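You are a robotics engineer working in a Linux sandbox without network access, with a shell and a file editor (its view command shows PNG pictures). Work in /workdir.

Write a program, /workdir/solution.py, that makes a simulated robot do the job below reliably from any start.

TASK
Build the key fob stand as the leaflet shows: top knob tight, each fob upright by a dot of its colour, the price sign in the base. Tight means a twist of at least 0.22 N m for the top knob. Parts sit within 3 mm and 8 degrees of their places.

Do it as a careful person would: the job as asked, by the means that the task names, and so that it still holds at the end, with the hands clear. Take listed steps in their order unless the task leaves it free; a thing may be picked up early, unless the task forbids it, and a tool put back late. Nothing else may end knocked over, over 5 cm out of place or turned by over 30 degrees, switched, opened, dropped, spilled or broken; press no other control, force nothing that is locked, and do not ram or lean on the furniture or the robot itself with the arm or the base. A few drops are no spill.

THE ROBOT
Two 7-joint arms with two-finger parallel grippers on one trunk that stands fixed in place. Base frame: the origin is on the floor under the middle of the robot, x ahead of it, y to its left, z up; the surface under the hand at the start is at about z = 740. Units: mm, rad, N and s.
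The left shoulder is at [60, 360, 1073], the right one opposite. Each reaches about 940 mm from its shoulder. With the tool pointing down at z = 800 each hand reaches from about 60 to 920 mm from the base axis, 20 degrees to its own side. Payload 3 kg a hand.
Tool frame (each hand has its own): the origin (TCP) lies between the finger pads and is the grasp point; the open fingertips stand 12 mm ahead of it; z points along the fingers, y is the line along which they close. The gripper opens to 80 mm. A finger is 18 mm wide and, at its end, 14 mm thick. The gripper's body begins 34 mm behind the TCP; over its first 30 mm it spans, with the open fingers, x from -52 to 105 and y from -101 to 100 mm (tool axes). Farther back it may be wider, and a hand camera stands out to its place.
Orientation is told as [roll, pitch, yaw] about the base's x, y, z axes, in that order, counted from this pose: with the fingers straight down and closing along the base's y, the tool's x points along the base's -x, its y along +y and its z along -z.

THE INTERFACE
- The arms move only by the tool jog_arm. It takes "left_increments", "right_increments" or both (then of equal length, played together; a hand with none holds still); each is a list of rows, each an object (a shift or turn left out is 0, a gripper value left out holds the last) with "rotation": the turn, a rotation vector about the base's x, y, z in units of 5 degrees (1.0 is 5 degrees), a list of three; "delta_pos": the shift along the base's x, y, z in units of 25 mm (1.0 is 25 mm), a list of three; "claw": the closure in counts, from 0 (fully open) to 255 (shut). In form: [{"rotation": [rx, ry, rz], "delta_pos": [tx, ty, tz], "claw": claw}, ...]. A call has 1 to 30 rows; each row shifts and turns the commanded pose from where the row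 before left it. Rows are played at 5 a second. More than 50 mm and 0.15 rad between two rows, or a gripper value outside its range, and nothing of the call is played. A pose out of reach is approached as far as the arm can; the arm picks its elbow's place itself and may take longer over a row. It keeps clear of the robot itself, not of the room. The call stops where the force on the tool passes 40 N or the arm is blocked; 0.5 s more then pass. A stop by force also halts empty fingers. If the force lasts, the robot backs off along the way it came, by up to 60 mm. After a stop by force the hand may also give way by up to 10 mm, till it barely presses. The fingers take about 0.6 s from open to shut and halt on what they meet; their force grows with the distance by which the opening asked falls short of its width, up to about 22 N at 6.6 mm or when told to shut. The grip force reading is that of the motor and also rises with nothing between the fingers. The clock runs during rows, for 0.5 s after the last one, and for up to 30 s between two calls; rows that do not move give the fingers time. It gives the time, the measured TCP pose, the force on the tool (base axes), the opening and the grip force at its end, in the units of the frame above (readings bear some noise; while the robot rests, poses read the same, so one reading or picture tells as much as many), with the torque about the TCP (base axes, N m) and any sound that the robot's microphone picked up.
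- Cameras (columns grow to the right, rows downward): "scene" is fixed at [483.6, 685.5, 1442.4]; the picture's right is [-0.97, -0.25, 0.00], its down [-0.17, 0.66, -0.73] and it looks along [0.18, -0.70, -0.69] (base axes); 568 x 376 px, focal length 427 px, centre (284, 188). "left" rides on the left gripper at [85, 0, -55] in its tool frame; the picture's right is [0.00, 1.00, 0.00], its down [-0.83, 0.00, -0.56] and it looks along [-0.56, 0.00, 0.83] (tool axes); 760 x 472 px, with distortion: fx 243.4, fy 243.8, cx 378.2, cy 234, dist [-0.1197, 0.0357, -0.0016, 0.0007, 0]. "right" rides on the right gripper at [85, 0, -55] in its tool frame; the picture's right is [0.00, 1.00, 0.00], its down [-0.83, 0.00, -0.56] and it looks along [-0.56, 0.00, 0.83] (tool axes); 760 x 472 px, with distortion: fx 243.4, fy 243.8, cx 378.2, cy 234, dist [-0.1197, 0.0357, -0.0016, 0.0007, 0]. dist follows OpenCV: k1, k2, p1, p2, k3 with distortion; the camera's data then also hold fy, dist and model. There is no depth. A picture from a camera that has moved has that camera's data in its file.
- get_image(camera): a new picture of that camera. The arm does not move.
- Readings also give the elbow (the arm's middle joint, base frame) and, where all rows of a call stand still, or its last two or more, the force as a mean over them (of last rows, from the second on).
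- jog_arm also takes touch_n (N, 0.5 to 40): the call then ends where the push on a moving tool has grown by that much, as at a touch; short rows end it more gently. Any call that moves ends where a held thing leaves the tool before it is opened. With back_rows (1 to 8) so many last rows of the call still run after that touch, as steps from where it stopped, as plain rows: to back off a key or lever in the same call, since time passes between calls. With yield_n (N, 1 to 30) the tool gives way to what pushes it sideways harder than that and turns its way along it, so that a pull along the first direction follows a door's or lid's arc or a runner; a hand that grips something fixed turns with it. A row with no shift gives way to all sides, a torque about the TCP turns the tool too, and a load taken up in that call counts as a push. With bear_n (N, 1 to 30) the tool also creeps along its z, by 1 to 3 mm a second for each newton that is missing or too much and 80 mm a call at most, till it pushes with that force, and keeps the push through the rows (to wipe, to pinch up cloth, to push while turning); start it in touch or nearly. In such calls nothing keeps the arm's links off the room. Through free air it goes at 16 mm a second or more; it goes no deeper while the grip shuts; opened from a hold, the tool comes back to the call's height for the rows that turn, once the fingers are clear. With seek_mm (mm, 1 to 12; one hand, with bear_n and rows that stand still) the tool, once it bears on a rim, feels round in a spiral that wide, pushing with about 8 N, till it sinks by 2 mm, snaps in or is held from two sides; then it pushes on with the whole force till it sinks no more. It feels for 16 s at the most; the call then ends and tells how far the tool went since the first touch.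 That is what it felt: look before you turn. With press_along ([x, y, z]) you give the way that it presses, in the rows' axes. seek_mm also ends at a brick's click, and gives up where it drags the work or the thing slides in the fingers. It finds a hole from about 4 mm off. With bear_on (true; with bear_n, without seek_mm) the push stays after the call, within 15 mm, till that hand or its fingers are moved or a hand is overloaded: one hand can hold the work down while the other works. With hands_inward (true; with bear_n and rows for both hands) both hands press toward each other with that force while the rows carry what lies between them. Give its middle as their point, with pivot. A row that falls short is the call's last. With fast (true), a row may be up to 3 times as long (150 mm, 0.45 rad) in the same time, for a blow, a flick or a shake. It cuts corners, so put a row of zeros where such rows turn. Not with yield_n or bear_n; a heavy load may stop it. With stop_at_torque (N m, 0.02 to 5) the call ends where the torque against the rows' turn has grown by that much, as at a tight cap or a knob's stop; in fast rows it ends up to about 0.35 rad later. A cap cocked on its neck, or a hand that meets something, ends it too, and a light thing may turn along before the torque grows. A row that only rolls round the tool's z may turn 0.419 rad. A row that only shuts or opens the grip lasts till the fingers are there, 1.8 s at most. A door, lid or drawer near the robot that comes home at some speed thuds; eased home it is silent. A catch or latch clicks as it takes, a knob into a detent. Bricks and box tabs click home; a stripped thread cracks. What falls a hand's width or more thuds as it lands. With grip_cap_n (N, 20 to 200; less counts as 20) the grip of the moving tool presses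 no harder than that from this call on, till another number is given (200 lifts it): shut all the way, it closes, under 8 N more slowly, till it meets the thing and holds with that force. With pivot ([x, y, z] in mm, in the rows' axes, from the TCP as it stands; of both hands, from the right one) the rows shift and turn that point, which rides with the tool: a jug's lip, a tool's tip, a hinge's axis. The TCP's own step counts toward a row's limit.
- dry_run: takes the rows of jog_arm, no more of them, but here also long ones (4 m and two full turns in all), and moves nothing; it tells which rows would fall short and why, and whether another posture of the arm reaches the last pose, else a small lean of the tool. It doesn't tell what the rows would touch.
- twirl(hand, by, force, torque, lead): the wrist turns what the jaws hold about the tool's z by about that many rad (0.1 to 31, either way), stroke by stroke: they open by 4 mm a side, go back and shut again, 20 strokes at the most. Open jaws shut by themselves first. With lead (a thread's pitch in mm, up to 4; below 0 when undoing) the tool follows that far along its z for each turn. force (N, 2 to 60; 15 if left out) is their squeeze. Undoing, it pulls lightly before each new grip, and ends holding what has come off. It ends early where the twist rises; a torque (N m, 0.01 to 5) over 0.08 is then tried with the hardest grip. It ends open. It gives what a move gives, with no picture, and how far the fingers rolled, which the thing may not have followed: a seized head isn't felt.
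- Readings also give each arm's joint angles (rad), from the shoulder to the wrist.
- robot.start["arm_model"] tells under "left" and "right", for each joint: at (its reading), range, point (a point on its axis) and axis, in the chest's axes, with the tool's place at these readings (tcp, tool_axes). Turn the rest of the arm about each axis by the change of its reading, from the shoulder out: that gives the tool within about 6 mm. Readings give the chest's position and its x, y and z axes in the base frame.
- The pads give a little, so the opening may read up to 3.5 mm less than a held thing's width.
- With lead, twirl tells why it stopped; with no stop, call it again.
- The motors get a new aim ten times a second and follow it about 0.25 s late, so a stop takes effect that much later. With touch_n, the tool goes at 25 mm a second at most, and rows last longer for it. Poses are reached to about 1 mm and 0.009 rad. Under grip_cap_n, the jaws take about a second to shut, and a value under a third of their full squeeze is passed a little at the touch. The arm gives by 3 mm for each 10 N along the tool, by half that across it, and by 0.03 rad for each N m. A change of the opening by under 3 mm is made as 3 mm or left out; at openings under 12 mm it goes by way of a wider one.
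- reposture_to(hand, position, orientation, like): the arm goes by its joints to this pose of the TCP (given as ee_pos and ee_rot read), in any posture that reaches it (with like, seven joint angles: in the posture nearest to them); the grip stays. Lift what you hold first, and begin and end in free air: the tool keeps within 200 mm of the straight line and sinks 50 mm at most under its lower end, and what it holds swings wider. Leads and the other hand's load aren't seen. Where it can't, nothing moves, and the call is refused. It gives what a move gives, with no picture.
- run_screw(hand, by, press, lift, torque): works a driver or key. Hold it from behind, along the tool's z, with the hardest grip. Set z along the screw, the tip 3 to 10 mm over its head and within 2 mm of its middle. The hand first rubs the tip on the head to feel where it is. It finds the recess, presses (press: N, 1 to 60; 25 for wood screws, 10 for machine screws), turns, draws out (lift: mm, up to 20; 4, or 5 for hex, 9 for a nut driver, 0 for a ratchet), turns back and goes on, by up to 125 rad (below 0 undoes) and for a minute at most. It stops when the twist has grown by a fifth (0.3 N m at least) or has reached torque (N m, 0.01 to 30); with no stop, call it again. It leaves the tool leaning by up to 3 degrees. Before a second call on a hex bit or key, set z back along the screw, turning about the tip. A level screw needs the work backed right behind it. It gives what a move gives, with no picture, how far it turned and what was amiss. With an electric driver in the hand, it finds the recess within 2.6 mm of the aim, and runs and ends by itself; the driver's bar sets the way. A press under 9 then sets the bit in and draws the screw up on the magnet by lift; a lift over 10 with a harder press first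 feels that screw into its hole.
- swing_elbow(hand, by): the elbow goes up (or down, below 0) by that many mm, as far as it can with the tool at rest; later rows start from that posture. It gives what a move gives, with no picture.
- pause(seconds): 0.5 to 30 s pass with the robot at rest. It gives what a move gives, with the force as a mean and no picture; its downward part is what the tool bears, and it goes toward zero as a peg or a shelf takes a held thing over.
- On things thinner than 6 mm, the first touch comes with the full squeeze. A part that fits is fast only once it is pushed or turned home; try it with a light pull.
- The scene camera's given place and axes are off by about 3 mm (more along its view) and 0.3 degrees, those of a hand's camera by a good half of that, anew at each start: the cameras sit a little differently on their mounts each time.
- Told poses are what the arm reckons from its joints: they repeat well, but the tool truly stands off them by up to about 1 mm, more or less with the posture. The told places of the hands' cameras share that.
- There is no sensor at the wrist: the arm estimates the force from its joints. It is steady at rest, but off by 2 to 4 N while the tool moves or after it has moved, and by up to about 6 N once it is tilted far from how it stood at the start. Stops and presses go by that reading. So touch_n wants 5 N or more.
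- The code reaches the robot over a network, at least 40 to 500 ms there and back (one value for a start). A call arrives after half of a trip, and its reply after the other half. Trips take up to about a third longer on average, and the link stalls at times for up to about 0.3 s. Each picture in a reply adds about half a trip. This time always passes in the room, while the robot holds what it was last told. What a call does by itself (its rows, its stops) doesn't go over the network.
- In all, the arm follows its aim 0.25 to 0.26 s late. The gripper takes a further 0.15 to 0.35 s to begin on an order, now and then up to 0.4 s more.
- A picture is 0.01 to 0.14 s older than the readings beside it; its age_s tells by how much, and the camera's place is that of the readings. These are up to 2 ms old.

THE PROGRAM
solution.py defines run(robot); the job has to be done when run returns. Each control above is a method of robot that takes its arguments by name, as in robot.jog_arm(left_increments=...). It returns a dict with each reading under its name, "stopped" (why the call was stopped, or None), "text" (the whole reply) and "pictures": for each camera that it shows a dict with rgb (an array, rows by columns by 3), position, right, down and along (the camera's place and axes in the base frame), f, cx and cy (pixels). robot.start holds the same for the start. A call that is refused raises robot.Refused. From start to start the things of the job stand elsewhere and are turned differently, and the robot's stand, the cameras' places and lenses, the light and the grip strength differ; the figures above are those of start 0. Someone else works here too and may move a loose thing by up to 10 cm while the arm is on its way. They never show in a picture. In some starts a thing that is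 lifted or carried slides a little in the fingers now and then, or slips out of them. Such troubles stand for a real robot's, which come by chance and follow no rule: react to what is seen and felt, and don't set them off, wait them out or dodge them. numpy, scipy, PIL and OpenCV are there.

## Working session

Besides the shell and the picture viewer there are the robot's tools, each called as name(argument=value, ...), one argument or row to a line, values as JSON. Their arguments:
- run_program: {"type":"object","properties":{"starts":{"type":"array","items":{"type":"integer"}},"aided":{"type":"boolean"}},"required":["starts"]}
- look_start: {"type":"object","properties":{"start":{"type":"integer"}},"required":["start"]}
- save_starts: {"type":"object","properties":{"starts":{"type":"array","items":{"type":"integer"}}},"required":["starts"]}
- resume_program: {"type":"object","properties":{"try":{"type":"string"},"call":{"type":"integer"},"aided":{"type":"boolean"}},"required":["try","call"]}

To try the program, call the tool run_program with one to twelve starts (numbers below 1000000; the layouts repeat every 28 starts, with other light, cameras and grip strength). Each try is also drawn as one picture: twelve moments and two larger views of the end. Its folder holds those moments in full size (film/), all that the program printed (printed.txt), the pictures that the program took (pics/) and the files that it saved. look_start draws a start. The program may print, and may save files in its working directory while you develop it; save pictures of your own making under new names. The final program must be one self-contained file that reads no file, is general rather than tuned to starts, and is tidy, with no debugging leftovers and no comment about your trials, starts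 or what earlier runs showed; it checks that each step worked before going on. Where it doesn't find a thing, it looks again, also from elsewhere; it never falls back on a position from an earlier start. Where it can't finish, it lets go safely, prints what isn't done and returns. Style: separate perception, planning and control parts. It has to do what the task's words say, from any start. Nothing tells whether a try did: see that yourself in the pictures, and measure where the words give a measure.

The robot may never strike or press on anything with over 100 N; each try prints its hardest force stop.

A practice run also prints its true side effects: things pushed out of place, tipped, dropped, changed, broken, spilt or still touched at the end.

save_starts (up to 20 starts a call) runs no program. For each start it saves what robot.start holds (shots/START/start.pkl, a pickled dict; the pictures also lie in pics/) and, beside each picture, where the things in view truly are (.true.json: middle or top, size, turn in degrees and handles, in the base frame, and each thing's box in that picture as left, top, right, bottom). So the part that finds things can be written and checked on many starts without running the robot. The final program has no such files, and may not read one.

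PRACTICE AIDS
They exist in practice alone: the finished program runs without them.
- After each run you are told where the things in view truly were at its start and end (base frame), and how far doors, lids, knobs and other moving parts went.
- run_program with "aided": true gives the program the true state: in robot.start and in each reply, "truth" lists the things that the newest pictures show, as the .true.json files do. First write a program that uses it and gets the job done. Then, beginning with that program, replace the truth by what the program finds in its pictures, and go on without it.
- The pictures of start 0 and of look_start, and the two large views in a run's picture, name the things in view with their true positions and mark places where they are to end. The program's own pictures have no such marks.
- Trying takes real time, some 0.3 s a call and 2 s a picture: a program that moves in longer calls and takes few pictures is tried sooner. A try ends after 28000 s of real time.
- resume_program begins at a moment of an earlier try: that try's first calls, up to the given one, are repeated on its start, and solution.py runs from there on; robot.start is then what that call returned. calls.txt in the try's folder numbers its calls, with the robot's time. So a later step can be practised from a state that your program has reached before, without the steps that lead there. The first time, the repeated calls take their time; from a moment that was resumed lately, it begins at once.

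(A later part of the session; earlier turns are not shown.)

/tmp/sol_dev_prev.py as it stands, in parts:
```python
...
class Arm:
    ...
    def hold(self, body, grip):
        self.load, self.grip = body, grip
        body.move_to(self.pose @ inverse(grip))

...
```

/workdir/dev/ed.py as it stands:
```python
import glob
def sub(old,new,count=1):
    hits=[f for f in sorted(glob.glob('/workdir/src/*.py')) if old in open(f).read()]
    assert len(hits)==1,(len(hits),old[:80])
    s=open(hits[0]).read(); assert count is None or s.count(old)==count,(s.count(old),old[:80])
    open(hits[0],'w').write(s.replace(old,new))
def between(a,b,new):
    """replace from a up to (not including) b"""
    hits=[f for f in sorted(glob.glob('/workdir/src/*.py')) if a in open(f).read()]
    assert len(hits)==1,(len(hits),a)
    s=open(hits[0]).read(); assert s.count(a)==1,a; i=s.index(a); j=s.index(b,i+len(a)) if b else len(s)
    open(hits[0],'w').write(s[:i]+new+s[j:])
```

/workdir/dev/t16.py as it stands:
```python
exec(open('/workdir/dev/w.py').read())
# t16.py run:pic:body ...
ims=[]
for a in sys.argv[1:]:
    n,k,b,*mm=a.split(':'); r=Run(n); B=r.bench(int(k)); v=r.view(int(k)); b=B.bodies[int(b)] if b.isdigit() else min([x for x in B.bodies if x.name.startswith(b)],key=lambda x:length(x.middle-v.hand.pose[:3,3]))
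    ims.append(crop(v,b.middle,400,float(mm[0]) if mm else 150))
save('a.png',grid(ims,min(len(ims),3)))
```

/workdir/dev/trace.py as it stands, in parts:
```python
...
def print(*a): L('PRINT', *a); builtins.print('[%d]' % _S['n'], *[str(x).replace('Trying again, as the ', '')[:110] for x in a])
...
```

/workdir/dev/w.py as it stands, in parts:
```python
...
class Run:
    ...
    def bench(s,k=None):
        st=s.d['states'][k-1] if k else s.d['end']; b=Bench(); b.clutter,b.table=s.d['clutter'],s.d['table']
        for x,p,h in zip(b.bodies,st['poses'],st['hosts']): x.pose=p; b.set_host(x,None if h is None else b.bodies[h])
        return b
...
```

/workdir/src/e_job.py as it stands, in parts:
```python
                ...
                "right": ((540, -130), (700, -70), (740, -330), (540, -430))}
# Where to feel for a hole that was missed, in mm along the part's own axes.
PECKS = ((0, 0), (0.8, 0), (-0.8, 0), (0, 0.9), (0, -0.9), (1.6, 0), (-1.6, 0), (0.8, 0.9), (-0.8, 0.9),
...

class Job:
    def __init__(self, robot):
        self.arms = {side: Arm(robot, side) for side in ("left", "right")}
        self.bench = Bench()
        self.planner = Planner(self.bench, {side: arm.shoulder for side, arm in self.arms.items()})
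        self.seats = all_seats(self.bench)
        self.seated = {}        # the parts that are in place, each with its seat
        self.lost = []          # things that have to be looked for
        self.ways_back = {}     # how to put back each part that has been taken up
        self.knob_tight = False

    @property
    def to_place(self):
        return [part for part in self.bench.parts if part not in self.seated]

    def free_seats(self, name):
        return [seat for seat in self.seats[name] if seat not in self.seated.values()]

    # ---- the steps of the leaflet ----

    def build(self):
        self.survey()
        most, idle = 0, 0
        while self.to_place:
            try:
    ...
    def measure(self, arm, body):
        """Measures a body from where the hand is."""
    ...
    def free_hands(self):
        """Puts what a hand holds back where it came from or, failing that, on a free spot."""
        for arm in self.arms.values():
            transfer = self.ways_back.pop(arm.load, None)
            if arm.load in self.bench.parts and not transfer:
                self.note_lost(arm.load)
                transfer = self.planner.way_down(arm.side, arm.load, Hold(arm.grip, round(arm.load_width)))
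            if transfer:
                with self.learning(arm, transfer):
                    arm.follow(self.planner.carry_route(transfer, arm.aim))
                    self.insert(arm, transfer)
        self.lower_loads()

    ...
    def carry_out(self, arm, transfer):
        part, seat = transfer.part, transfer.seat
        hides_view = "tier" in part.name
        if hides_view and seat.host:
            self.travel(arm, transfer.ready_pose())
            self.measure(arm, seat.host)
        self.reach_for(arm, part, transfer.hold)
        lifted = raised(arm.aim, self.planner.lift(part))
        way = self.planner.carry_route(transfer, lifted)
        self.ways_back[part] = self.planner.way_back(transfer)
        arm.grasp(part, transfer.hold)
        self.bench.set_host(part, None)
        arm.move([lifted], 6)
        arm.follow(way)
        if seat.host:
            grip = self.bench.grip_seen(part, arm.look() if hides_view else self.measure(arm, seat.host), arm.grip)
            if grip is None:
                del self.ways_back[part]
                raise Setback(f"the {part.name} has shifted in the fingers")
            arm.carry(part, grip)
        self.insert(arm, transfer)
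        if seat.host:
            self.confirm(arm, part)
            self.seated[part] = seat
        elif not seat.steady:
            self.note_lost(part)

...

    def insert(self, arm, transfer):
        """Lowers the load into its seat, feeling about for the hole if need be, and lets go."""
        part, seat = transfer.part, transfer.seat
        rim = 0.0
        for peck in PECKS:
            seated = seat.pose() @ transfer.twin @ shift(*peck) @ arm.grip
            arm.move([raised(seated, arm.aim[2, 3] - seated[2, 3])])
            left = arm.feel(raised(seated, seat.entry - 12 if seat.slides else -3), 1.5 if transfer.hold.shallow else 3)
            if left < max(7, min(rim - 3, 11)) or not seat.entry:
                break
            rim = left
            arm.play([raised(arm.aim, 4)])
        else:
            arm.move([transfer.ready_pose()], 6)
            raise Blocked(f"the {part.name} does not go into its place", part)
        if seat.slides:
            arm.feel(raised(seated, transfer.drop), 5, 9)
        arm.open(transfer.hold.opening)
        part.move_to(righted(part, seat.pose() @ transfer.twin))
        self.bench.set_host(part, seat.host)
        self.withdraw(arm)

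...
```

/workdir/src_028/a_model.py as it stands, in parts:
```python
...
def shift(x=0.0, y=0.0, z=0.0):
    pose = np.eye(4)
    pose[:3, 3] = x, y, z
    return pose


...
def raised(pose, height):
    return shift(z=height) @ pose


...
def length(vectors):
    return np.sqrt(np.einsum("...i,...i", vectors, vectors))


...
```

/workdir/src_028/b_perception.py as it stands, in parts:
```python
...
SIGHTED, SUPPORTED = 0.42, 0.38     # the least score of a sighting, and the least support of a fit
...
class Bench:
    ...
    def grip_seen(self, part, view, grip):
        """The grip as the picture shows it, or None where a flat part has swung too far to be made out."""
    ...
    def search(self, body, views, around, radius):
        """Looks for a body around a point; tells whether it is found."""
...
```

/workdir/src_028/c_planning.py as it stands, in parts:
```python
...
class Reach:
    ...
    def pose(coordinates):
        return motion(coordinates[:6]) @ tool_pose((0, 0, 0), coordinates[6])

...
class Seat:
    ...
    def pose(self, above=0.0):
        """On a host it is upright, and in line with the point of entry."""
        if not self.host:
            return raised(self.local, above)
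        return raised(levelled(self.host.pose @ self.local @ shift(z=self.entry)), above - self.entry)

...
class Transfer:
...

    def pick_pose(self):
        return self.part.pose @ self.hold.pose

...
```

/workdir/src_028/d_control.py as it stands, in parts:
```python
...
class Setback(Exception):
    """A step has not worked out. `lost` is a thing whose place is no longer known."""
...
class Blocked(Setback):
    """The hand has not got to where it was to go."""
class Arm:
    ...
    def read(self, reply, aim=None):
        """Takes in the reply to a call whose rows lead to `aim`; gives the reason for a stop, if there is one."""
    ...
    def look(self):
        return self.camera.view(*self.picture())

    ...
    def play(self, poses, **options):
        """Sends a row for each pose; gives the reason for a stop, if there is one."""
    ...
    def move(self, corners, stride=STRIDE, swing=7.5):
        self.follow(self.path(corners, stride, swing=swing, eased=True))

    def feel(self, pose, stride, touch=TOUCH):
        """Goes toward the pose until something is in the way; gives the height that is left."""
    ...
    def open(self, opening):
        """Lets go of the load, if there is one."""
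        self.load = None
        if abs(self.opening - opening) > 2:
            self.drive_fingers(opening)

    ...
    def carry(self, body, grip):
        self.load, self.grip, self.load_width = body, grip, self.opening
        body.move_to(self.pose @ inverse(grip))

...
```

```bash
cd /workdir; cat dev/w.py; W=200 dev/lg 028_start78 444 460 | head -40; sed -n 540,609p src/b_perception.py
```

```text
import sys,pickle,json,glob,time,numpy as np,cv2
np.set_printoptions(precision=2,suppress=True,linewidth=200)
for _f in sorted(glob.glob('/workdir/src/*.py')): exec(compile(open(_f).read(),_f,'exec'),globals())
def save(n,rgb): cv2.imwrite('/workdir/tmp/'+n,np.ascontiguousarray(np.asarray(rgb)[...,::-1]))
def gam(im,g=0.7): return (255*(np.clip(im,0,255)/255.)**g).astype(np.uint8)
M3={'left':[-1.84,.76,-4.37,-2.02,.5,.54],'right':[-1.11,1.66,4.73,.04,.29,-2.67]}
def tool(l):
    T=np.eye(4); T[:3,:3]=l['R']; T[:3,3]=l['p']; return T
def view3(l,tone=(4.6,-.06,-.1)):
    v=View(l['pic'],make_hand(l['w'],tool(l)),np.zeros(3),np.array(tone,np.float32)); m=np.array(M3[l['side']])
    v.origin=v.origin+v.axes.T@m[:3]; v.axes=Rotation.from_rotvec(m[3:]/1000).as_matrix().T@v.axes; return v
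def overlay(v,bodies,others=(),z=3,size=None,allv=False):
    if allv: P=np.vstack([apply(b.pose,s.edges(1.5,apply(inverse(b.pose),v.origin))[0]) for b in bodies for s in b.solids])
    else: P=visible_edges(v,bodies,Scene(list(bodies)+[o for o in others if o not in bodies]+[v.hand]))[0]
    uv=v.project(P); uv=uv[v.shows(uv)]
    c=(uv.min(0)+uv.max(0))/2 if len(uv) else np.array([380,236.])
    if size: z=min(8,size/(np.ptp(uv,axis=0).max()+20)) if len(uv) else 1; w=h=size
    else: w,h=(int(k*z) for k in v.rgb.shape[1::-1]); c=np.array(v.rgb.shape[1::-1])/2
    A=np.array([[z,0,w/2-z*c[0]],[0,z,h/2-z*c[1]]])
    im=gam(cv2.warpAffine(v.rgb,A,(w,h),flags=cv2.INTER_CUBIC),0.6)
    for p in uv*z+A[:,2]: cv2.circle(im,(int(round(p[0])),int(round(p[1]))),1,(255,255,0),-1)
    return im
def grid(ims,n):
    ims=list(ims)+[np.zeros_like(ims[0])]*(-len(ims)%n)
    return np.vstack([np.hstack(ims[k:k+n]) for k in range(0,len(ims),n)])
def truth(layout):
    T={}
    for c in ('scene','left','right'):
        for t in json.load(open(f'/workdir/shots/{layout%28}/pics/000_{c}.true.json'))['things']:
            l=T.setdefault(t['name'],[])
            if not any(np.allclose(t['centre'],o['centre'],atol=2) for o in l): l.append(t)
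    return T
def at(x,y,yaw=0,z=740): return shift(x,y,z)@turn('z',yaw)
def show(T): return np.r_[T[:3,3],Rotation.from_matrix(T[:3,:3]).as_euler('xyz',degrees=True)]
def survey(s):
    S=pickle.load(open(f'/workdir/data/survey{s}.pkl','rb')); st=pickle.load(open(f'/workdir/shots/{s%28}/start.pkl','rb')); V=[]
    for side in ('left','right'):
        c=Camera(st['pictures'][side],tool(dict(p=st[side+'_ee_pos'],R=Rotation.from_euler('xyz',st[side+'_ee_rot']).as_matrix()@np.diag([-1.,1,-1]))))
        sh=[(l['pic'],l['w']) for l in S if l['side']==side]; c.calibrate(sh); V+=[c.view(*x) for x in sh]
    return V
def kit(): return [make_base(),make_rack(),make_tier('large tier',190),make_tier('small tier',112),make_holder(),make_sleeve('orange sleeve','orange',44),make_sleeve('long sleeve','walnut',54),make_sleeve('short sleeve','walnut',20),make_knob()]
def render(v,bodies):
    px=np.stack(np.meshgrid(np.arange(760),np.arange(472)),-1)
    flat=cv2.undistortPointsIter(((px-v.centre)/v.focal).reshape(-1,1,2),np.eye(3),v.distortion,None,None,(3,30,1e-7))
    d,c=Scene(bodies).cast(v.origin,unit(np.c_[flat[:,0],np.ones(len(flat))])@v.axes); return d.reshape(472,760),c.reshape(472,760)
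def world(s):
    P=pickle.load(open(f'/workdir/data/poses{s}.pkl','rb')); K=kit()
    for b in K: b.move_to(P[b.name])
    return K
SH={'left':np.array([60,360,1073.]),'right':np.array([60,-360,1073.])}
def ang(T): return Rotation.from_matrix((T@TOOL_DOWN)[:3,:3]).as_euler('xyz',degrees=True).round().astype(int)[1:]
def desc(t): return f"{t.side[0]} c{t.cost:.1f} {ang(t.pick_pose())}>{ang(t.place_pose(0))[1]} d{t.drop:.0f}"
class Run:
    def __init__(s,name):
        s.dir=sorted(glob.glob(f'/workdir/runs/*{name}'))[-1]; s.d=pickle.load(open(s.dir+'/states.pkl','rb'))
        s.files=[f for f in sorted(glob.glob(s.dir+'/pics/*.png')) if not f.split('/')[-1].startswith('000')]
        s.files=s.files[len(s.files)-len(s.d['states']):]
    def view(s,k):
        st=s.d['states'][k-1]; pic=dict(st['cam'],rgb=cv2.imread(s.files[k-1])[...,::-1]); c=Camera.__new__(Camera)
        c.to_tool,c.mount_error,c.table_tone=s.d['end']['cams'][st['side']]; return c.view(pic,st['arms'][st['side']][1])
    def bench(s,k=None):
        st=s.d['states'][k-1] if k else s.d['end']; b=Bench(); b.clutter,b.table=s.d['clutter'],s.d['table']
        for x,p,h in zip(b.bodies,st['poses'],st['hosts']): x.pose=p; b.set_host(x,None if h is None else b.bodies[h])
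        return b
def crop(v,P,size=300,mm=130):
    c=v.project(np.array(P,float)); z=size/(mm*v.focal[0]/length(np.array(P)-v.origin)); A=np.array([[z,0,size/2-z*c[0]],[0,z,size/2-z*c[1]]])
    return gam(cv2.warpAffine(v.rgb,A,(size,size),flags=cv2.INTER_CUBIC),0.6)
444 fit refine rack pic 69 [640.7 -45.2 739.8 0.2 0 13.] d [-0.29 0.36 0.62 0.14 -0.07 0.07] sup 0.71 pres 0.97
444 fit refine blue fob pic 69 [621.8 -49.6 743.8 0.2 0. 13.] d [0.58 0.11 0 0 0. -0.01] sup 0.65 pres 0.26
446 = feel [621.8 -49.6 782.8 0. -24. -167.] -> -0.48
450 fit refine base pic 70 [588.1 294.5 739.7 0.2 -0.2 12.3] d [0.44 1.49 0.05 -0.2 -0.05 0.12] sup 0.83 pres 0.79
450 fit refine large tier pic 70 [587.8 294.1 783.7 0. -0.2 12.] d [-0.01 -0.01 -0.06 0.01 -0.04 0.09] sup 0.84 pres 0.95
450 fit grip_seen blue fob pic 70 [650.2 252.2 815.4 0.2 0.6 -33.3] d [-1.38 -0.12 0.1 0. 0.53 -0.01] sup 0.88 pres 
450 fit grip_seen blue fob pic 70 [649.6 252.6 815.2 0.2 0. -33.3] d [-2.11 -0.12 -0.1 0. -0.08 -0.01] sup 0.90 pres 
452 jog l 11 {t6.0} [651.7 252.6 837.9] [-0.2 -24.1 146.8] F [0.3 0.8 -2.4] Tz 0.03 w 27.1 STOP 8  touch
454 jog l 6 {t6.0} [651.7 252.5 838.] [-0.2 -24.1 146.8] F [0. -0.9 -0.7] Tz 0.13 w 27.1 STOP 3  touch
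454 = feel [651.4 252.8 823.4 0. -24. 147.] -> 14.63
457 jog l 7 {t6.0} [651.7 252.4 837.8] [-0.2 -24.1 147.3] F [0.9 1.8 0.5] Tz 0.11 w 27.1 STOP 4  touch
459 jog l 6 {t6.0} [651.5 252.4 838.] [-0.1 -24.1 147.3] F [2.1 1.7 -0.2] Tz 0.15 w 27.1 STOP 3  touch
459 = feel [652.1 252.3 823.4 0. -24. 147.] -> 14.63
        pose, support = fit(body, views, self.bodies, LYING if body.tipped else FINE if self.host_of(body) else ROUGH)
        if support >= SUPPORTED:
            body.move_to(pose)
        return support >= SUPPORTED

    def sits(self, part, view):
        """Whether a part is seen where it is thought to be; by its colour, if it shows no edges there."""
        pose, support = fit(part, [view], self.bodies, (1, 1, 3, 1, 1, 2))
        if not support:
            return (presence(part, [view], self.bodies) or 0) > 0.6
        offset, spin = step_between(part.pose, pose)
        return support >= SUPPORTED and length(offset) < 5.5 and length(spin) < 7

    def missing(self, view):
        """The loose parts that the picture shows to be gone from their places."""
        shares = {part: presence(part, [view], self.bodies) for part in self.parts if not self.host_of(part)}
        return [part for part, share in shares.items() if share is not None and share < 0.1]

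    def grip_seen(self, part, view, grip):
        """The grip as the picture shows it, or None where a flat part has swung too far to be made out."""
        frame = levelled(view.hand.pose)
        pose, support = fit(part, [view], self.bodies, (0.3, 0.3, 3, 0.3, 0.3, 0.3), frame)
        swung, swung_support = fit(part, [view], self.bodies, (2, 0.3, 3, 0.3, 5, 0.5), frame)
        if swung_support > support + 0.15:
            pose, support = swung, swung_support
        offset, spin = step_between(part.pose, pose)
        if support >= SUPPORTED and max(length(offset), length(spin)) > 2.5:
            return inverse(pose) @ view.hand.pose
        return None if part.flat and support < SUPPORTED / 2 else grip

    def search(self, body, views, around, radius):
        """Looks for a body around a point; tells whether it is found."""
        area = np.clip(np.repeat(around[:2], 2) + np.array([-1, 1, -1, 1]) * radius,
                       np.repeat(WORK_AREA[::2], 2), np.repeat(WORK_AREA[1::2], 2))
        sightings = [] if body.flat else TopView(views, area).sightings(body, standing(body), self.besides(body))
        if body in self.parts:
            sightings = self.hunt(body, views, area, [pose for _, pose in sightings[:2]])
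        score, pose = max(sightings + [(0, None)], key=lambda sighting: sighting[0])
        if score < SIGHTED:
            return False
        if body in self.parts:
            pose, host = self.resting(body, righted(body, pose), 0)
            self.set_host(body, host)
        body.move_to(pose)
        return True

    def hunt(self, part, views, area, likely):
        """Sightings of a part in any attitude. One in which it lies or stands squarely is preferred."""
        hunt = Hunt(part, views, self.besides(part))
        free = [hunt.sighting(pose, (2, 2, 2, 6, 6, 6)) for pose in hunt.proposals(area)]
        likely = likely + [self.resting(part, righted(part, pose, square=True), 6)[0] for _, pose in free]
        square = [hunt.sighting(pose, LYING, RESTING_BONUS) for pose in likely]
        if self.host_of(part) and not part.tipped:
            square.append(hunt.sighting(part.pose, FINE, 2 * RESTING_BONUS))
        leaning = [(score, pose) for score, pose in free if np.abs(righted(part, pose)[2, :3]).max() < 0.99]
        return [(score, hunt.right_way_round(pose)) for score, pose in leaning + square
                if replace(part, pose=pose).surface(8)[:, 2].min() > TABLE_Z - 5]

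    def resting(self, part, pose, gap):
        """The pose brought up out of what is under the part, or down on it by at most `gap`; and what that is."""
        trial, floor, host = replace(part, pose=pose), TABLE_Z, None
        for other in self.besides(part):
            depth = Scene([other]).cast(trial.middle, -UP[None])[0][0]
            if other.symmetry and not other.flat and depth < 40 and trial.middle[2] - depth > floor:
                floor, host = trial.middle[2] - depth, other
        height = trial.surface(4)[:, 2].min() - floor
        on_post = length((trial.middle - self.base.middle)[:2]) < 8
        return raised(pose, -height * (-5 < height < gap)), self.base if on_post else host
```

```bash
cd /workdir; cat runs/029_start70/log.txt | sed -E 's/ +/ /g' | cut -c1-220; cat > tmp/g.py <<'E'
import glob,re,numpy as np
np.set_printoptions(precision=2,suppress=True,linewidth=200)
for f in sorted(glob.glob('runs/02[0128]_*/log.txt')):
    L=open(f).read().split('\n'); rec=[]; cur=None
    for l in L:
        m=re.search(r'fit grip_seen (.*?) pic (\d+) .* d \[([^\]]*)\] sup ([\d.]+)',l)
        if m:
            d=np.array(m.group(3).split(),float)
            if cur and cur['pic']==m.group(2): cur['d2']=d; cur['s2']=float(m.group(4))
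            else: cur=dict(name=m.group(1),pic=m.group(2),d=d,s=float(m.group(4)),feels=[],n=l.split()[0]); rec.append(cur)
        elif cur and '= feel' in l: cur['feels'].append(float(l.split()[-1]))
        elif cur and ('pic' in l or 'PRINT' in l): cur=None
    fobs=[r for r in rec if 'fob' in r['name'] and 'd2' in r]
    if not fobs: continue
    D=np.array([r['d2'] for r in fobs])
    print(f.split('/')[1],'x',D[:,0],'pecks',''.join('%x'%len(r['feels']) for r in fobs))
E
python3 tmp/g.py
```

```text
 0 0 > finish
 1 0 dry 9 left hand would fall short: row 4, 5, 6, 7, 8, 9 (row 4: joint 6, 7 at its end (1 is at the shoulder); short by 18.0 mm and 0.035 rad; another posture of the arm reaches the last pose)
 2 0 dry 8 left hand would fall short: row 3, 4, 5, 6, 7, 8 (row 3: joint 6, 7 at its end (1 is at the shoulder); short by 11.0 mm and 0.035 rad; another posture of the arm reaches the last pose)
 3 0 dry 10 left hand would fall short: row 4, 5, 6, 7, 8, 9, 10 (row 4: joint 6, 7 at its end (1 is at the shoulder); short by 9.0 mm and 0.0 rad; another posture of the arm reaches the last pose)
 4 0 dry 9 left hand would fall short: row 4, 5, 6, 7, 8, 9 (row 4: joint 6, 7 at its end (1 is at the shoulder); short by 11.0 mm and 0.0 rad; another posture of the arm reaches the last pose)
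 5 0 dry 7 left hand would fall short: row 3, 4, 5, 6, 7 (row 3: joint 6, 7 at its end (1 is at the shoulder); short by 23.0 mm and 0.052 rad; another posture of the arm reaches the last pose)
 6 0 dry 8 left hand would fall short: row 7, 8 (row 7: joint 6, 7 at its end (1 is at the shoulder); short by 22.0 mm and 0.035 rad; another posture of the arm reaches the last pose)
 7 0 dry 9 left hand would fall short: row 5, 6, 7, 8, 9 (row 5: joint 6, 7 at its end (1 is at the shoulder); short by 13.0 mm and 0.017 rad; another posture of the arm reaches the last pose)
 8 0 dry 9 left hand would fall short: row 4 (row 4: joint 6, 7 at its end (1 is at the shoulder); short by 22.0 mm and 0.0 rad; another posture of the arm reaches the last pose)
 9 0 dry 7 every row is in reach
 10 1003 jog l 15 [ 540.2 470.5 1079.9] [ -0.1 -44.9 -0.1] F [-2.8 0.5 0.5] Tz 0.13 w 64.2 q [-0.267 -0.134 -0.23 2.313 -2.203 -0.403 1.855] 
 11 1007 rep l 0 [ 390.2 539.7 1080.2] [ 0.1 -0.1 0.2] F [ 0.2 0.6 -0.4] Tz 0.12 w 64.2 q [-0.445 -0.545 -0.049 2.581 -0.03 1.1 -0.471] 
 11 1007 PRINT The key fob stand is built.
020_start29 x [ 0.15 -1.98 -1.2  -0.16] pecks 1111
020_start43 x [-1.6  -0.13 -1.5  -1.56 -0.99 -0.61 -2.3  -2.11 -1.65 -0.39 -1.24 -0.02  0.33] pecks 11111d1211111
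020_start47 x [-0.22 -0.62 -1.58 -0.9  -0.75 -2.13 -0.7  -0.1  -0.1  -0.69 -0.75 -0.67] pecks 111111111111
020_start52 x [ 0.11 -0.7  -1.15  0.45 -1.32 -0.48 -1.33 -0.92 -0.34 -0.77 -0.76 -1.05] pecks 111111111313
021_start29 x [-0.74 -1.61 -1.29 -0.32 -0.61 -2.32 -1.5  -1.   -0.47 -0.29 -0.8   0.06] pecks 111112111111
021_start53 x [-1.01 -2.22 -1.18 -0.88  0.45 -1.   -2.34 -1.81 -0.2   0.69  0.64  0.22] pecks 111111211111
021_start54 x [-0.11 -1.95 -1.67 -1.46 -0.84 -2.08 -1.76 -0.06 -0.72 -1.36 -0.02  0.75] pecks 111112211111
021_start55 x [-1.04 -1.02 -0.38 -0.12 -0.91 -2.37 -0.68 -0.98 -0.38 -0.58 -0.42 -0.73] pecks 111111111111
021_start77 x [-1.22 -1.78 -0.92  0.06 -0.16 -3.03 -1.73 -0.82 -0.72 -1.44 -0.63  0.43] pecks 111112211121
022_start58 x [ 0.03 -2.17 -1.75 -0.75 -0.65 -2.12 -1.42 -1.07  0.08 -0.58 -0.98 -0.53] pecks 121112111111
022_start60 x [-0.68 -1.14 -2.45 -1.35 -1.25 -1.98 -1.64 -1.15  0.33 -2.02  0.17 -0.68] pecks 111112211111
022_start61 x [-1.33 -2.04 -0.65 -1.56 -0.31 -2.24 -1.96 -0.45 -0.65 -0.71 -0.76  0.44] pecks 121112111111
022_start62 x [-1.55 -1.21 -1.92 -0.97 -0.71 -2.5  -0.46 -0.64 -1.9   1.01  0.16  0.04] pecks 111111111111
022_start64 x [-0.51 -1.39 -0.78 -1.36 -0.78 -2.46 -1.91 -1.9   0.29 -1.13 -1.38 -0.02] pecks 111116221111
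022_start66 x [-0.18 -1.35 -0.46 -0.63  0.02 -2.13  0.15 -0.08  0.86 -0.39 -0.86 -0.8 ] pecks 111112111111
022_start74 x [ 0.26 -1.38 -0.84 -0.62 -0.27 -1.92 -1.17 -0.28 -1.22 -0.39 -0.28 -0.14] pecks 111111111111
028_start59 x [ 0.32  0.11 -0.53 -0.33 -0.19 -1.36 -3.39 -0.46 -0.53 -1.4   0.85  0.19] pecks 111111111111
028_start63 x [-0.75 -2.07 -4.77 -0.81 -0.9  -1.53 -0.81 -0.96  0.87  0.96 -0.07 -0.3 ] pecks 126111111111
028_start65 x [-0.77 -0.87 -2.82 -0.84 -1.25 -1.64 -1.48 -0.85  0.64  0.45 -0.86  0.78] pecks 111111122111
028_start67 x [-0.59 -0.66 -1.27 -0.36 -1.42 -1.98 -2.13  1.44 -1.42  0.42  0.05 -0.23 -1.13] pecks 1111322d11111
028_start68 x [-0.93 -1.21 -0.04 -0.22  0.9  -0.86 -1.11 -1.37 -0.08 -0.07 -1.26  0.66] pecks 111121111111
028_start69 x [-2.42 -2.45 -0.89 -1.33 -1.6  -1.76 -1.05 -1.06 -0.12 -1.12 -0.57  1.39] pecks 111211111111
028_start70 x [-0.55 -2.23 -1.62 -0.62 -1.06 -1.98 -0.38 -1.3  -0.28 -1.3  -1.38  0.49] pecks 111111111131
028_start72 x [-0.52 -2.98 -0.69 -0.37 -0.65 -1.96 -1.55 -1.46 -1.6  -0.8  -0.88 -0.83] pecks 121111111111
028_start73 x [-1.3  -1.7   0.38  0.01 -1.15 -1.83 -1.25  0.47 -0.71  0.09 -1.83  0.21] pecks 111111111111
028_start76 x [-0.53 -0.95 -0.55  1.03 -0.52 -1.6  -1.    0.06  0.06 -0.52 -0.3   1.1 ] pecks 111111111111
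028_start78 x [-0.27 -1.51 -1.56  0.16 -1.91 -2.11 -3.78 -1.62 -0.49  0.13 -0.13  1.54 -0.1 ] pecks 13113c2211111
028_start79 x [-0.46 -1.54 -0.07 -0.61 -0.15 -2.41 -1.12  0.22  0.33 -0.32 -1.56 -0.3 ] pecks 111112112111
```

```bash
cd /workdir; awk '$1>=443 && $1<=511' runs/028_start78/log.txt | sed -E 's/ +/ /g; s/ q \[.*//; s/Tz.*//' | grep -E "feel|jog" | awk '/feel/{print prev; print} {prev=$0}' | cut -c1-130; python3 dev/t16.py 028_start78:70:"blue fob":110 028_start78:69:"blue fob":140
```

```text
 446 1118 jog l 11 {'touch_n': 9} [621.8 -49.9 782.3] [ 0. -24. -166.8] F [-0.6 0.5 -1. ] 
 446 1118 = feel [ 621.8 -49.6 782.8 0. -24. -167. ] -> -0.48
 454 1134 jog l 6 {'touch_n': 6.0} [651.7 252.5 838. ] [ -0.2 -24.1 146.8] F [ 0. -0.9 -0.7] 
 454 1134 = feel [651.4 252.8 823.4 0. -24. 147. ] -> 14.63
 459 1141 jog l 6 {'touch_n': 6.0} [651.5 252.4 838. ] [ -0.1 -24.1 147.3] F [ 2.1 1.7 -0.2] 
 459 1141 = feel [652.1 252.3 823.4 0. -24. 147. ] -> 14.63
 464 1147 jog l 6 {'touch_n': 6.0} [650.5 253.3 837.8] [ 0. -23.7 146.8] F [-0.6 -0.8 -1.1] 
 464 1147 = feel [650.7 253.2 823.4 0. -24. 147. ] -> 14.43
 469 1154 jog l 6 {'touch_n': 6.0} [651.9 253. 837.7] [ 0.4 -24.3 147.1] F [-1.7 0.4 -0.3] 
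 469 1154 = feel [651.9 253.5 823.4 0. -24. 147. ] -> 14.33
 474 1160 jog l 6 {'touch_n': 6.0} [650.9 252.4 837.5] [ -0.2 -24.2 146.8] F [ 0.6 1.6 -0.5] 
 474 1160 = feel [650.9 252. 823.4 0. -24. 147. ] -> 14.13
 479 1167 jog l 6 {'touch_n': 6.0} [652.4 251.6 837. ] [ 0. -23.7 147.3] F [-1.2 -1.6 -0.3] 
 479 1167 = feel [652.8 251.9 823.4 0. -24. 147. ] -> 13.63
 484 1173 jog l 6 {'touch_n': 6.0} [650.4 253.7 837.2] [ -0.1 -24.1 146.8] F [-0.5 1. -1.2] 
 484 1173 = feel [650.1 253.6 823.4 0. -24. 147. ] -> 13.83
 489 1180 jog l 6 {'touch_n': 6.0} [652.8 252.5 836.7] [ 0.4 -24.3 147.1] F [-1. 0.6 -0.8] 
 489 1180 = feel [652.6 253.1 823.4 0. -24. 147. ] -> 13.33
 494 1186 jog l 6 {'touch_n': 6.0} [651.5 253.7 836.2] [ 0.1 -23.9 146.7] F [ 0. -0.7 -1.3] 
 494 1186 = feel [651.2 254. 823.4 0. -24. 147. ] -> 12.83
 499 1193 jog l 5 {'touch_n': 6.0} [651.9 251.6 835.7] [ 0.1 -23.9 146.7] F [-1. 1. -1.] 
 499 1193 = feel [651.6 251.6 823.4 0. -24. 147. ] -> 12.33
 504 1200 jog l 5 {'touch_n': 6.0} [650.8 252.2 835.1] [ 0.1 -23.9 147.2] F [-1.4 2. -0.9] 
 504 1200 = feel [650.3 252.5 823.4 0. -24. 147. ] -> 11.73
 509 1206 jog l 5 {'touch_n': 6.0} [652.6 251.5 834.3] [ -0.3 -24.1 147. ] F [-0.8 2.4 0.2] 
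 509 1206 = feel [653.4 251.5 823.4 0. -24. 147. ] -> 10.93
```

View /workdir/tmp/a.png

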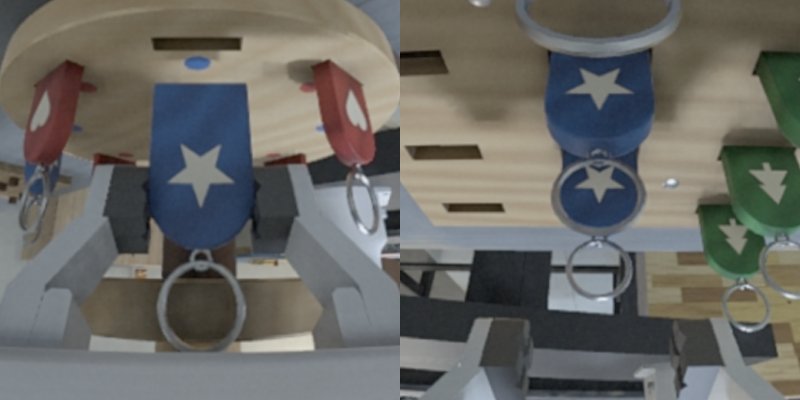

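```bash
cd /workdir; cat > tmp/g.py <<'E'
import glob,re,numpy as np
np.set_printoptions(precision=1,suppress=True,linewidth=200)
ALL=[]
for f in sorted(glob.glob('runs/02[0128]_*/log.txt')):
    L=open(f).read().split('\n'); rec=[]; cur=None; prev=''
    for l in L:
        m=re.search(r'fit grip_seen (.*?) pic (\d+) .* d \[([^\]]*)\] sup ([\d.]+)',l)
        if m:
            d=np.array(m.group(3).split(),float)
            if cur and cur['pic']==m.group(2): cur['d2']=d; cur['s2']=float(m.group(4))
            else: cur=dict(run=f.split('/')[1],name=m.group(1),pic=m.group(2),d=d,s=float(m.group(4)),feels=[],n=l.split()[0]); rec.append(cur)
        elif cur and '= feel' in l:
            aim=np.array(re.search(r'\[([^\]]*)\]',l).group(1).split(),float); pos=np.array(re.search(r'\[([^\]]*)\]',prev).group(1).split(),float)
            cur['feels'].append((aim,pos,float(l.split()[-1])))
        elif cur and ('pic' in l or 'PRINT' in l): cur=None
        prev=l
    ALL+=[r for r in rec if ('fob' in r['name'] or 'sign' in r['name']) and 'd2' in r and r['feels']]
for r in ALL:
    a=r['feels'][0][0]; yaw=np.radians(a[5]); u=-np.array([np.cos(yaw),np.sin(yaw)]); v=np.array([-np.sin(yaw),np.cos(yaw)])
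    r['u']=np.array([(p[:2]-a[:2])@u for _,p,_ in r['feels']]); r['v']=np.array([(p[:2]-a[:2])@v for _,p,_ in r['feels']])
    d=r['d2'] if r['s2']>r['s']+.15 else r['d']; r['app']=max(np.linalg.norm(d[:3]),np.linalg.norm(d[3:]))>2.5
    if len(r['feels'])>1 or r['app'] or abs(r['d2'][0])>2.6:
        print(r['run'][1:3]+'/'+r['run'][9:],r['n'],r['name'][:4],'APP' if r['app'] else '',r['d'][[0,2,4]],r['s'],r['d2'][[0,1,2,4]],r['s2'],'u',r['u'][:7],'v',r['v'][[0,-1]])
print('sign',np.array([r['d2'][0] for r in ALL if 'sign' in r['name']]))
E
python3 tmp/g.py | sed -E 's/ +/ /g'
```

```text
20/43 266 red APP [-0.8 -2.7 0.4] 0.86 [-1.6 -0. -2.9 1.1] 0.85 u [-0.5] v [-0.4 -0.4]
20/43 327 blue APP [-0.3 5.3 0.1] 0.88 [-0.6 0.5 5.2 0.5] 0.88 u [-0.3 -0.4 0.7 0.4 0.4 -0.9 0.9] v [ 0.5 -0.1]
20/43 465 blue [-1.1 1.4 0.5] 0.85 [-2.1 0.2 1. 0.9] 0.88 u [-0.3 1.3] v [-0.4 0. ]
20/47 418 gree APP [ 0. -3.4 -0. ] 0.89 [-0.1 -0.1 -3.4 0.2] 0.89 u [-0.3] v [0.4 0.4]
20/52 448 gree [-0.5 0.5 0.2] 0.87 [-0.8 1. 0.4 -0.2] 0.86 u [-0.7 -1.1 1. ] v [-0.2 -0.2]
20/52 511 gree [-0.6 1. 0.2] 0.89 [-1.1 0.3 0.8 0.2] 0.89 u [-0.1 -0.6 0.7] v [-0.2 -0. ]
21/29 277 blue [-1.4 0.8 0.6] 0.87 [-2.3 -0.4 0.5 0.7] 0.9 u [-0.2 1. ] v [-0.2 0.2]
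21/53 316 blue [-1.4 -0.1 0.5] 0.85 [-2.3 0.1 -0.5 1. ] 0.86 u [0.1 0.7] v [-0.4 0.7]
21/54 324 blue [-1.3 0.6 0.5] 0.87 [-2.1 -0.2 0.3 0.8] 0.89 u [-0.2 1.5] v [ 0.3 -0.2]
21/54 347 blue [-1.1 0.4 0.4] 0.88 [-1.8 -0. 0.2 0.5] 0.9 u [0.2 0.8] v [0.1 0.7]
21/77 347 blue [-1.6 1.1 0.6] 0.77 [-3. 0.1 0.6 2.4] 0.87 u [-0.2 1.3] v [ 0.5 -0.3]
21/77 386 blue [-1. 1.9 0.4] 0.85 [-1.7 -0.1 1.7 1.2] 0.88 u [-1. 0.6] v [0.3 0. ]
21/77 479 gree [-0.5 0.3 0.2] 0.88 [-0.6 -0.2 0.2 -0.5] 0.87 u [-0.6 0.4] v [0.6 0.2]
22/58 200 red [-1.2 0.2 0.5] 0.88 [-2.2 0.2 -0.1 1.3] 0.89 u [-0.1 1. ] v [ 0.2 -0.2]
22/58 298 blue [-1.3 0.3 0.5] 0.88 [-2.1 0.1 0.1 1.4] 0.9 u [-0.3 0.9] v [ 0.1 -0.1]
22/60 298 blue [-1.1 0.4 0.4] 0.85 [-2. -0.3 0.2 1.2] 0.87 u [-0.4 0.4] v [-0.1 0. ]
22/60 322 blue [-1. -0.2 0.4] 0.88 [-1.6 0.6 -0.4 0.7] 0.89 u [-0.5 0.9] v [-0.2 0.1]
22/61 240 red [-1.2 1.7 0.5] 0.88 [-2. 0.2 1.5 1.2] 0.89 u [-0.2 0.8] v [ 0.2 -0.4]
22/61 340 blue [-1.4 0.2 0.6] 0.87 [-2.2 0.2 0. 1.2] 0.9 u [-0. 1.] v [-0.2 0. ]
22/62 320 blue APP [-1.5 -2. 0.6] 0.85 [-2.5 -0.5 -2.3 1.1] 0.88 u [-0.3] v [0.3 0.3]
22/62 395 gree APP [-1. -3.2 0.4] 0.84 [-1.9 0.1 -3.4 1.6] 0.83 u [0.3] v [0.5 0.5]
22/64 364 blue [-1.3 0.8 0.5] 0.84 [-2.5 0.6 0.4 0.7] 0.88 u [-0.3 1. -1.2 0.5 -0.3 1.7] v [-0.2 -0. ]
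22/64 406 blue [-1. 1. 0.4] 0.87 [-1.9 0.2 0.8 1.8] 0.88 u [-0.3 0.6] v [ 0.2 -0.3]
22/64 444 blue [-1.1 0.8 0.4] 0.87 [-1.9 0.5 0.6 1. ] 0.88 u [0.1 0.9] v [-0.5 0.1]
22/66 266 red APP [-0.7 -3.1 0.3] 0.88 [-1.4 0.3 -3.3 1.2] 0.89 u [-0.6] v [0.5 0.5]
22/66 355 blue [-1.3 0.1 0.5] 0.86 [-2.1 -0.3 -0.1 0.8] 0.88 u [0.4 0.8] v [0.3 0.2]
22/66 463 gree APP [-0.3 -2.5 0.1] 0.88 [-0.4 -0. -2.6 -0.3] 0.88 u [0.1] v [-0.5 -0.5]
28/59 303 blue [-1.2 0.8 0.5] 0.85 [-3.4 -0.7 -0. 4.6] 0.9 u [0.1] v [-0. -0.]
28/63 187 red [-1.1 0.1 0.5] 0.88 [-2.1 -0.1 -0.1 1.7] 0.87 u [-0.2 1.3] v [-0.4 0.2]
28/63 210 red APP [-0.9 -1.7 0.4] 0.71 [-4.8 0. -3.6 7.5] 0.89 u [ 0.2 -0.3 1.1 -0.4 -0.3 -1.5] v [ 0.1 -0.3]
28/63 372 gree APP [ 0.4 -3.3 -0.2] 0.89 [ 0.9 -0. -3.2 -1.1] 0.89 u [-0.4] v [-0.6 -0.6]
28/65 213 red [-0.8 1. 0.3] 0.83 [-2.8 0.2 0.1 4.3] 0.87 u [0.] v [0.2 0.2]
28/65 337 blue [-0.5 0.3 0.2] 0.87 [-0.8 -0.2 0.1 -1.2] 0.87 u [-0.6 0.8] v [-0.3 0.1]
28/65 360 gree [ 0.2 0.2 -0.1] 0.84 [ 0.6 -0.2 0.3 -1.1] 0.83 u [ 0.6 -1.1] v [ 0.2 -0.5]
28/65 457 sign [-0.5 0.6 0.1] 0.87 [-0.5 0.3 0.6 -0.7] 0.87 u [ 0.3 -1.2 0.3 0.4 0.2] v [-0.3 -0.7]
28/67 262 blue [-0.8 -1.8 0.3] 0.89 [-1.4 0.2 -1.9 1.1] 0.9 u [-0. -1. 0.5] v [-0.3 0. ]
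28/67 289 blue [-1.1 1.1 0.4] 0.88 [-2. 0.2 0.9 1.2] 0.9 u [0. 1.3] v [-0.5 -0.2]
28/67 360 blue [-1. -1.1 0. ] 0.83 [-2.1 0.2 -1. -0.3] 0.89 u [0.4 1.1] v [-0.2 0.4]
28/67 471 blue [ 0.1 0.5 -0. ] 0.34 [1.4 0.2 1. 3. ] 0.39 u [ 0.6 -0.3 0.6 0.2 -0.6 -1.1 1.2] v [ 0.1 -0.3]
28/68 257 blue [ 0.5 0.6 -0.2] 0.88 [ 0.9 0.5 0.5 -1.9] 0.88 u [ 0.6 -0.8] v [-0.5 0.6]
28/69 210 red APP [-1. 2.5 0.4] 0.83 [-2.4 -0.2 1.9 1.2] 0.84 u [-0.2] v [-0.4 -0.4]
28/69 288 red [-0.9 0.8 0.3] 0.89 [-1.3 0.6 0.6 0.4] 0.89 u [0.1 0.7] v [-0.4 0.3]
28/70 379 gree [-0.9 0.9 0.3] 0.87 [-1.4 -0.1 0.7 0.1] 0.89 u [-0.5 -0.8 0.5] v [ 0.5 -0.2]
28/72 188 red [-1.7 -0.5 0.7] 0.84 [-3. -0.1 -0.9 1.5] 0.88 u [-0.1 1. ] v [0.6 0.4]
28/78 304 red [-0.5 0.1 0. ] 0.78 [-1.5 0.3 0.1 -1.3] 0.83 u [ 0.7 -0.9 0.9] v [-0.3 -0.3]
28/78 423 blue [-0.8 -0.3 -0. ] 0.86 [-1.9 0. -0.2 -0.2] 0.89 u [-0.4 -0.3 0.7] v [0.3 0. ]
28/78 450 blue [-1.4 0.1 0.5] 0.88 [-2.1 -0.1 -0.1 -0.1] 0.9 u [ 0.4 0.3 -1. 0.3 -0.2 1.5 -1.3] v [0.1 0.4]
28/78 583 blue [-1.6 -0.8 0.7] 0.77 [-3.8 0.3 -1.6 4.7] 0.88 u [0.2 0.8] v [-0.4 -0.1]
28/78 613 blue [-0.7 -1.5 0. ] 0.87 [-1.6 0.2 -1.4 -0. ] 0.9 u [0.1 1.3] v [-0.3 0.1]
28/79 319 blue [-1.4 -0. 0.6] 0.88 [-2.4 -0.2 -0.3 1.2] 0.9 u [0. 1.3] v [-0.4 -0.7]
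28/79 393 gree [ 0.1 0.3 -0. ] 0.83 [ 0.3 -0.2 0.4 -0.5] 0.86 u [ 0.4 -0.8] v [ 0. -0.5]
sign [-1.3 -1.2 1. -2.5 -1.4 -0.9 0.6 -1.6 -1.5 0.7 -0.9 -0.4 1.3 -1.5 1.2 -0.2 -0.5 0.2 0.5 -0.2 0.7 -0.7 -0.7 -2.1 0.7 -0.2]
```

```bash
cd /workdir; cat >> tmp/g.py <<'E'
print('----')
D=[]
for r in ALL:
    if r['app'] or 'fob' not in r['name'] or r['s']<.6: continue
    for k in range(min(len(r['feels']),3)):
        D.append((r['u'][k],r['d2'][0],r['d2'][4],r['d'][0],k==len(r['feels'])-1))
D=np.array(D); from scipy.optimize import minimize; from scipy.stats import norm
np.set_printoptions(precision=2)
for name,cols in (('x2',[1]),('x2,pitch',[1,2]),('x1',[3])):
    def nll(p):
        e=D[:,0]+D[:,cols]@p[3:]+p[0]; P=norm.cdf((p[1]-e)/abs(p[2]))-norm.cdf((-p[1]-e)/abs(p[2])); P=0.005+0.99*P
        return -np.log(np.where(D[:,4]>0,P,1-P)).sum()
    r=minimize(nll,[0,1,.3]+[.5,0][:len(cols)],method='Nelder-Mead',options=dict(maxiter=4000)); print(name,'b,w,sd,g',r.x,r.fun,len(D))
E
python3 tmp/g.py | sed -n '/----/,$p'
```

```text
----
x2 b,w,sd,g [0.05 1.33 0.44 0.63] 79.31559557940462 365
x2,pitch b,w,sd,g [0.25 1.38 0.38 0.95 0.31] 66.19727895228738 365
x1 b,w,sd,g [0.15 1.23 0.35 1.22] 69.52019065889539 365
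```

```bash
cd /workdir; cat > tmp/e1.py <<'E'
exec(open('/workdir/dev/ed.py').read())
sub('''        if support >= SUPPORTED and max(length(offset), length(spin)) > 2.5:
''','''        if support >= SUPPORTED and (part.flat or max(length(offset), length(spin)) > 2.5):
''')
between('''# Where to feel for a hole''','''

class Job''','''# Where to feel for a hole, in mm along the part's own axes. Each round begins with a fresh look.
PECKS = (((0, 0), (1, 0), (-1, 0), (0, 0.9), (0, -0.9)),
         ((0, 0), (1.8, 0), (-1.8, 0), (0.9, 0.9), (-0.9, -0.9)),
         ((0, 0), (-0.9, 0.9), (0.9, -0.9), (2.7, 0), (-2.7, 0)))
''')
sub('''        hides_view = "tier" in part.name
        if hides_view and seat.host:
''','''        if transfer.hides_seat:
''')
between('''        if seat.host:
            grip = self.bench.grip_seen''','''        self.insert(arm, transfer)
        if seat.host:''','')
between('''    def insert(self''','''        if seat.slides:
            arm.feel(raised(seated, transfer.drop)''','''    def take_aim(self, arm, transfer):
        """Measures the seat, if the load leaves it in view, and how the load sits in the fingers."""
        part = transfer.part
        view = arm.look() if transfer.hides_seat else self.measure(arm, transfer.seat.host)
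        grip = self.bench.grip_seen(part, view, arm.grip)
        if grip is None:
            self.ways_back.pop(part, None)
            raise Setback(f"the {part.name} has shifted in the fingers")
        arm.carry(part, grip)

    def engage(self, arm, transfer):
        """Lowers the load, feeling about for the hole if need be; gives the tool's pose for the seated part."""
        seat = transfer.seat
        for pecks in PECKS:
            if seat.host:
                self.take_aim(arm, transfer)
            ready, rim = arm.aim, 0.0
            for peck in pecks:
                seated = seat.pose() @ transfer.twin @ shift(*peck) @ arm.grip
                arm.move([raised(seated, arm.aim[2, 3] - seated[2, 3])])
                left = arm.feel(raised(seated, seat.entry - 12 if seat.slides else -3),
                                1.5 if transfer.hold.shallow else 3)
                if left < max(7, min(rim - 3, 11)) or not seat.entry:
                    return seated
                rim = left
                arm.play([raised(arm.aim, 4)])
            arm.move([ready], 6)
        raise Blocked(f"the {transfer.part.name} does not go into its place", transfer.part)

    def insert(self, arm, transfer):
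        """Sets the load in its seat and lets go."""
        part, seat = transfer.part, transfer.seat
        seated = self.engage(arm, transfer)
''')
sub('''    def pick_pose(self):
''','''    @property
    def hides_seat(self):
        return "tier" in self.part.name and bool(self.seat.host)

    def pick_pose(self):
''')
E
python3 tmp/e1.py; W=190 dev/ev 028_start67 375 600 | grep -v "= feel" | head -70
```

```text
379 fit refine base pic 61 [693.8 18.5 738.8 -0.1 -0.1 85.9] d [-0.35 2.46 -0.83 -0.17 -0.34 0.36] sup 0.86
390 fit refine base pic 62 [695.4 16.8 738.2 -0.2 0 -49.4] d [1.27 0.81 -1.82 -0.17 0.17 0.01] sup 0.88
392 = choose -> T(right blue fob c9.2 pick[665.4 -243.6 782.4 -0.3 -27. 175.9] place[688.8 -59. 825.4 0. -27. 85.2] drop0)
395 fit refine rack pic 63 [605.5 -238.8 739.3 0.3 0 -4.2] d [-0.12 0.07 -0.08 -0.02 0.03 0.01] sup 0.84
395 fit refine blue fob pic 63 [665.6 -243.2 743.1 0.3 0 -4.5] d [0.28 0.07 -0.28 0.01 0. -0.3] sup 0.83
400  the blue fob has slipped from the fingers.
407 search blue fob pic 65 2 True [766.7 -104.4 743.5] z [-0.58, 0.82, 0.0] xz 1.00 None
416 search blue fob pic 68 3 True [767. -104.8 743.5] z [-0.56, 0.83, -0.0] xz -1.00 None
416 = choose -> None
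418 = choose -> T(right blue fob c10.2 pick[777.1 -119.7 752.5 0. 0. 124.] place[586.9 183.8 752.5 0. 0. 160.] drop0)H([-9. 0. 16.] z[1. 0. -0.] w28+14 shallow) relay
422 fit refine blue fob pic 69 [785.5 -132.9 743.5 -125.2 90. 0.] d [-0.48 0.05 0. 0. 0. 1.26] sup 0.02
422  the blue fob is not where it was.
429 search blue fob pic 71 2 True [754.7 -203.1 743.5] z [-0.63, 0.78, 0.0] xz -1.00 None
438 search blue fob pic 74 3 True [770. -223. 743.5] z [0.63, -0.77, 0.0] xz -1.00 None
438 = choose -> None
440 = choose -> T(right blue fob c9.1 pick[767.5 -219.9 754.4 0 15. -50.6] place[574. 190. 754.4 0. 15. 180.] drop0)H([-10.9 0. 30.] z[1. 0. -0.3] w28+14 shallow) relay
443 fit refine blue fob pic 75 [748.6 -196.8 743.5 51.1 90. 0.] d [0.23 -0.12 0 0. 0. -0.53] sup 0.48
460 = choose -> T(right blue fob c4.3 pick[574. 190. 755.3 0. 45. 180.] place[687.8 -70.8 816.4 0. -45. 85.2] drop0)H([-11.8 0. 30.] z[0.7 0. -0.7] w28+14 shallow)
462 fit refine blue fob pic 76 [606.6 189.1 743.5 -178.1 90. 0.] d [2.57 -0.87 0 0. 0 -1.86] sup 0.50
471 fit refine base pic 77 [696.4 23.1 739.7 -0.1 -0.4 -48.5] d [0.98 6.21 1.49 -0.15 -0.36 0.93] sup 0.75
471 fit refine large tier pic 77 [695.9 23.3 783.6 0. 0.3 131.2] d [0.02 0.26 0.01 0.04 -0.05 0.03] sup 0.71
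471 fit grip_seen blue fob pic 77 [689.2 -60.6 814.8 0.1 0.7 85.] d [0.07 0.28 0.53 0.06 -0.03 -0.04] sup 0.34
471 fit grip_seen blue fob pic 77 [689. -62. 815.3 0. -2.3 85.] d [1.44 0.25 1.04 0.07 2.95 -0.08] sup 0.39
539  the blue fob does not go into its place.
553 search blue fob pic 79 2 True [692.9 -27.6 803.4] z [0.02, 1.0, 0.0] xz 1.00 large tier
563 search blue fob pic 82 3 True [691.5 -51.7 803.5] z [-0.09, -1.0, 0.0] xz -1.00 large tier
565 = choose -> T(right blue fob c11.0 pick[691.8 -47.7 814.3 0 60. -94.9] place[690. -63.3 817.9 0. -30. 86.2] drop0)H([-10.8 0. 30.] z[0.5 0. -0.9] w28+14 shallow)
568 fit refine base pic 83 [697.1 30.3 738.5 0.1 0 -47.9] d [0.73 7.22 -1.14 0.36 0.08 0.57] sup 0.79
568 fit refine blue fob pic 83 [694.1 -16.8 802.1 -163.3 89.6 102.1] d [-1.44 -5.76 0 0. 0 -0.31] sup 0.85
578 fit refine base pic 84 [697.5 30.8 739.5 -0.1 -0.2 -47.6] d [0.33 0.56 0.94 -0.21 0.05 0.29] sup 0.77
578 fit refine large tier pic 84 [697.1 30.9 783.5 0. 0.1 132.3] d [0.04 -0.02 0.02 0 -0.02 0.25] sup 0.74
578 fit grip_seen blue fob pic 84 [692.3 -45.4 814. 0.1 -0.5 86.6] d [-0.6 0.29 0.6 0.04 0.16 -0.03] sup 0.87
578 fit grip_seen blue fob pic 84 [692.3 -44.6 813.9 0.1 -1. 86.5] d [-1.42 0.3 0.51 0.04 0.67 -0.07] sup 0.89
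585 fit sits blue fob pic 85 [694.2 -44.2 786.6 0.1 0.6 87.5] d [0.81 0.8 -0.96 -0.55 0.1 0.2] sup 0.85
590 = choose -> T(left green fob c3.1 pick[541. -296.4 782. 0.3 -27. -4.4] place[667.7 4.4 910.5 0. -27. 42.4] drop0)
592 fit refine rack pic 86 [606.8 -239.8 740. 0.1 0.2 -4.4] d [1.32 -0.95 0.68 -0.19 0.22 -0.17] sup 0.88
592 fit refine green fob pic 86 [542.3 -297. 743.7 0.1 0.2 -4.7] d [0.06 0.03 -0.47 0. 0. -0.29] sup 0.80
599 fit refine base pic 87 [698. 29.2 739.7 -0.3 0. -48.] d [0.5 -1.61 0.28 -0.03 0.28 -0.32] sup 0.80
599 fit refine small tier pic 87 [698.7 29.7 867.7 0.2 0 131.4] d [0.28 -0.1 -0.06 -0.06 -0.06 -0.65] sup 0.86
599 fit grip_seen green fob pic 87 [668.6 5.2 900.4 0.2 0.2 42.3] d [0.19 -0.04 1.5 -0.11 -0.13 -0.] sup 0.87
599 fit grip_seen green fob pic 87 [668.5 5. 900.3 0.2 2.5 42.3] d [0.42 -0.04 1.41 -0.09 -2.44 -0.04] sup 0.87
```

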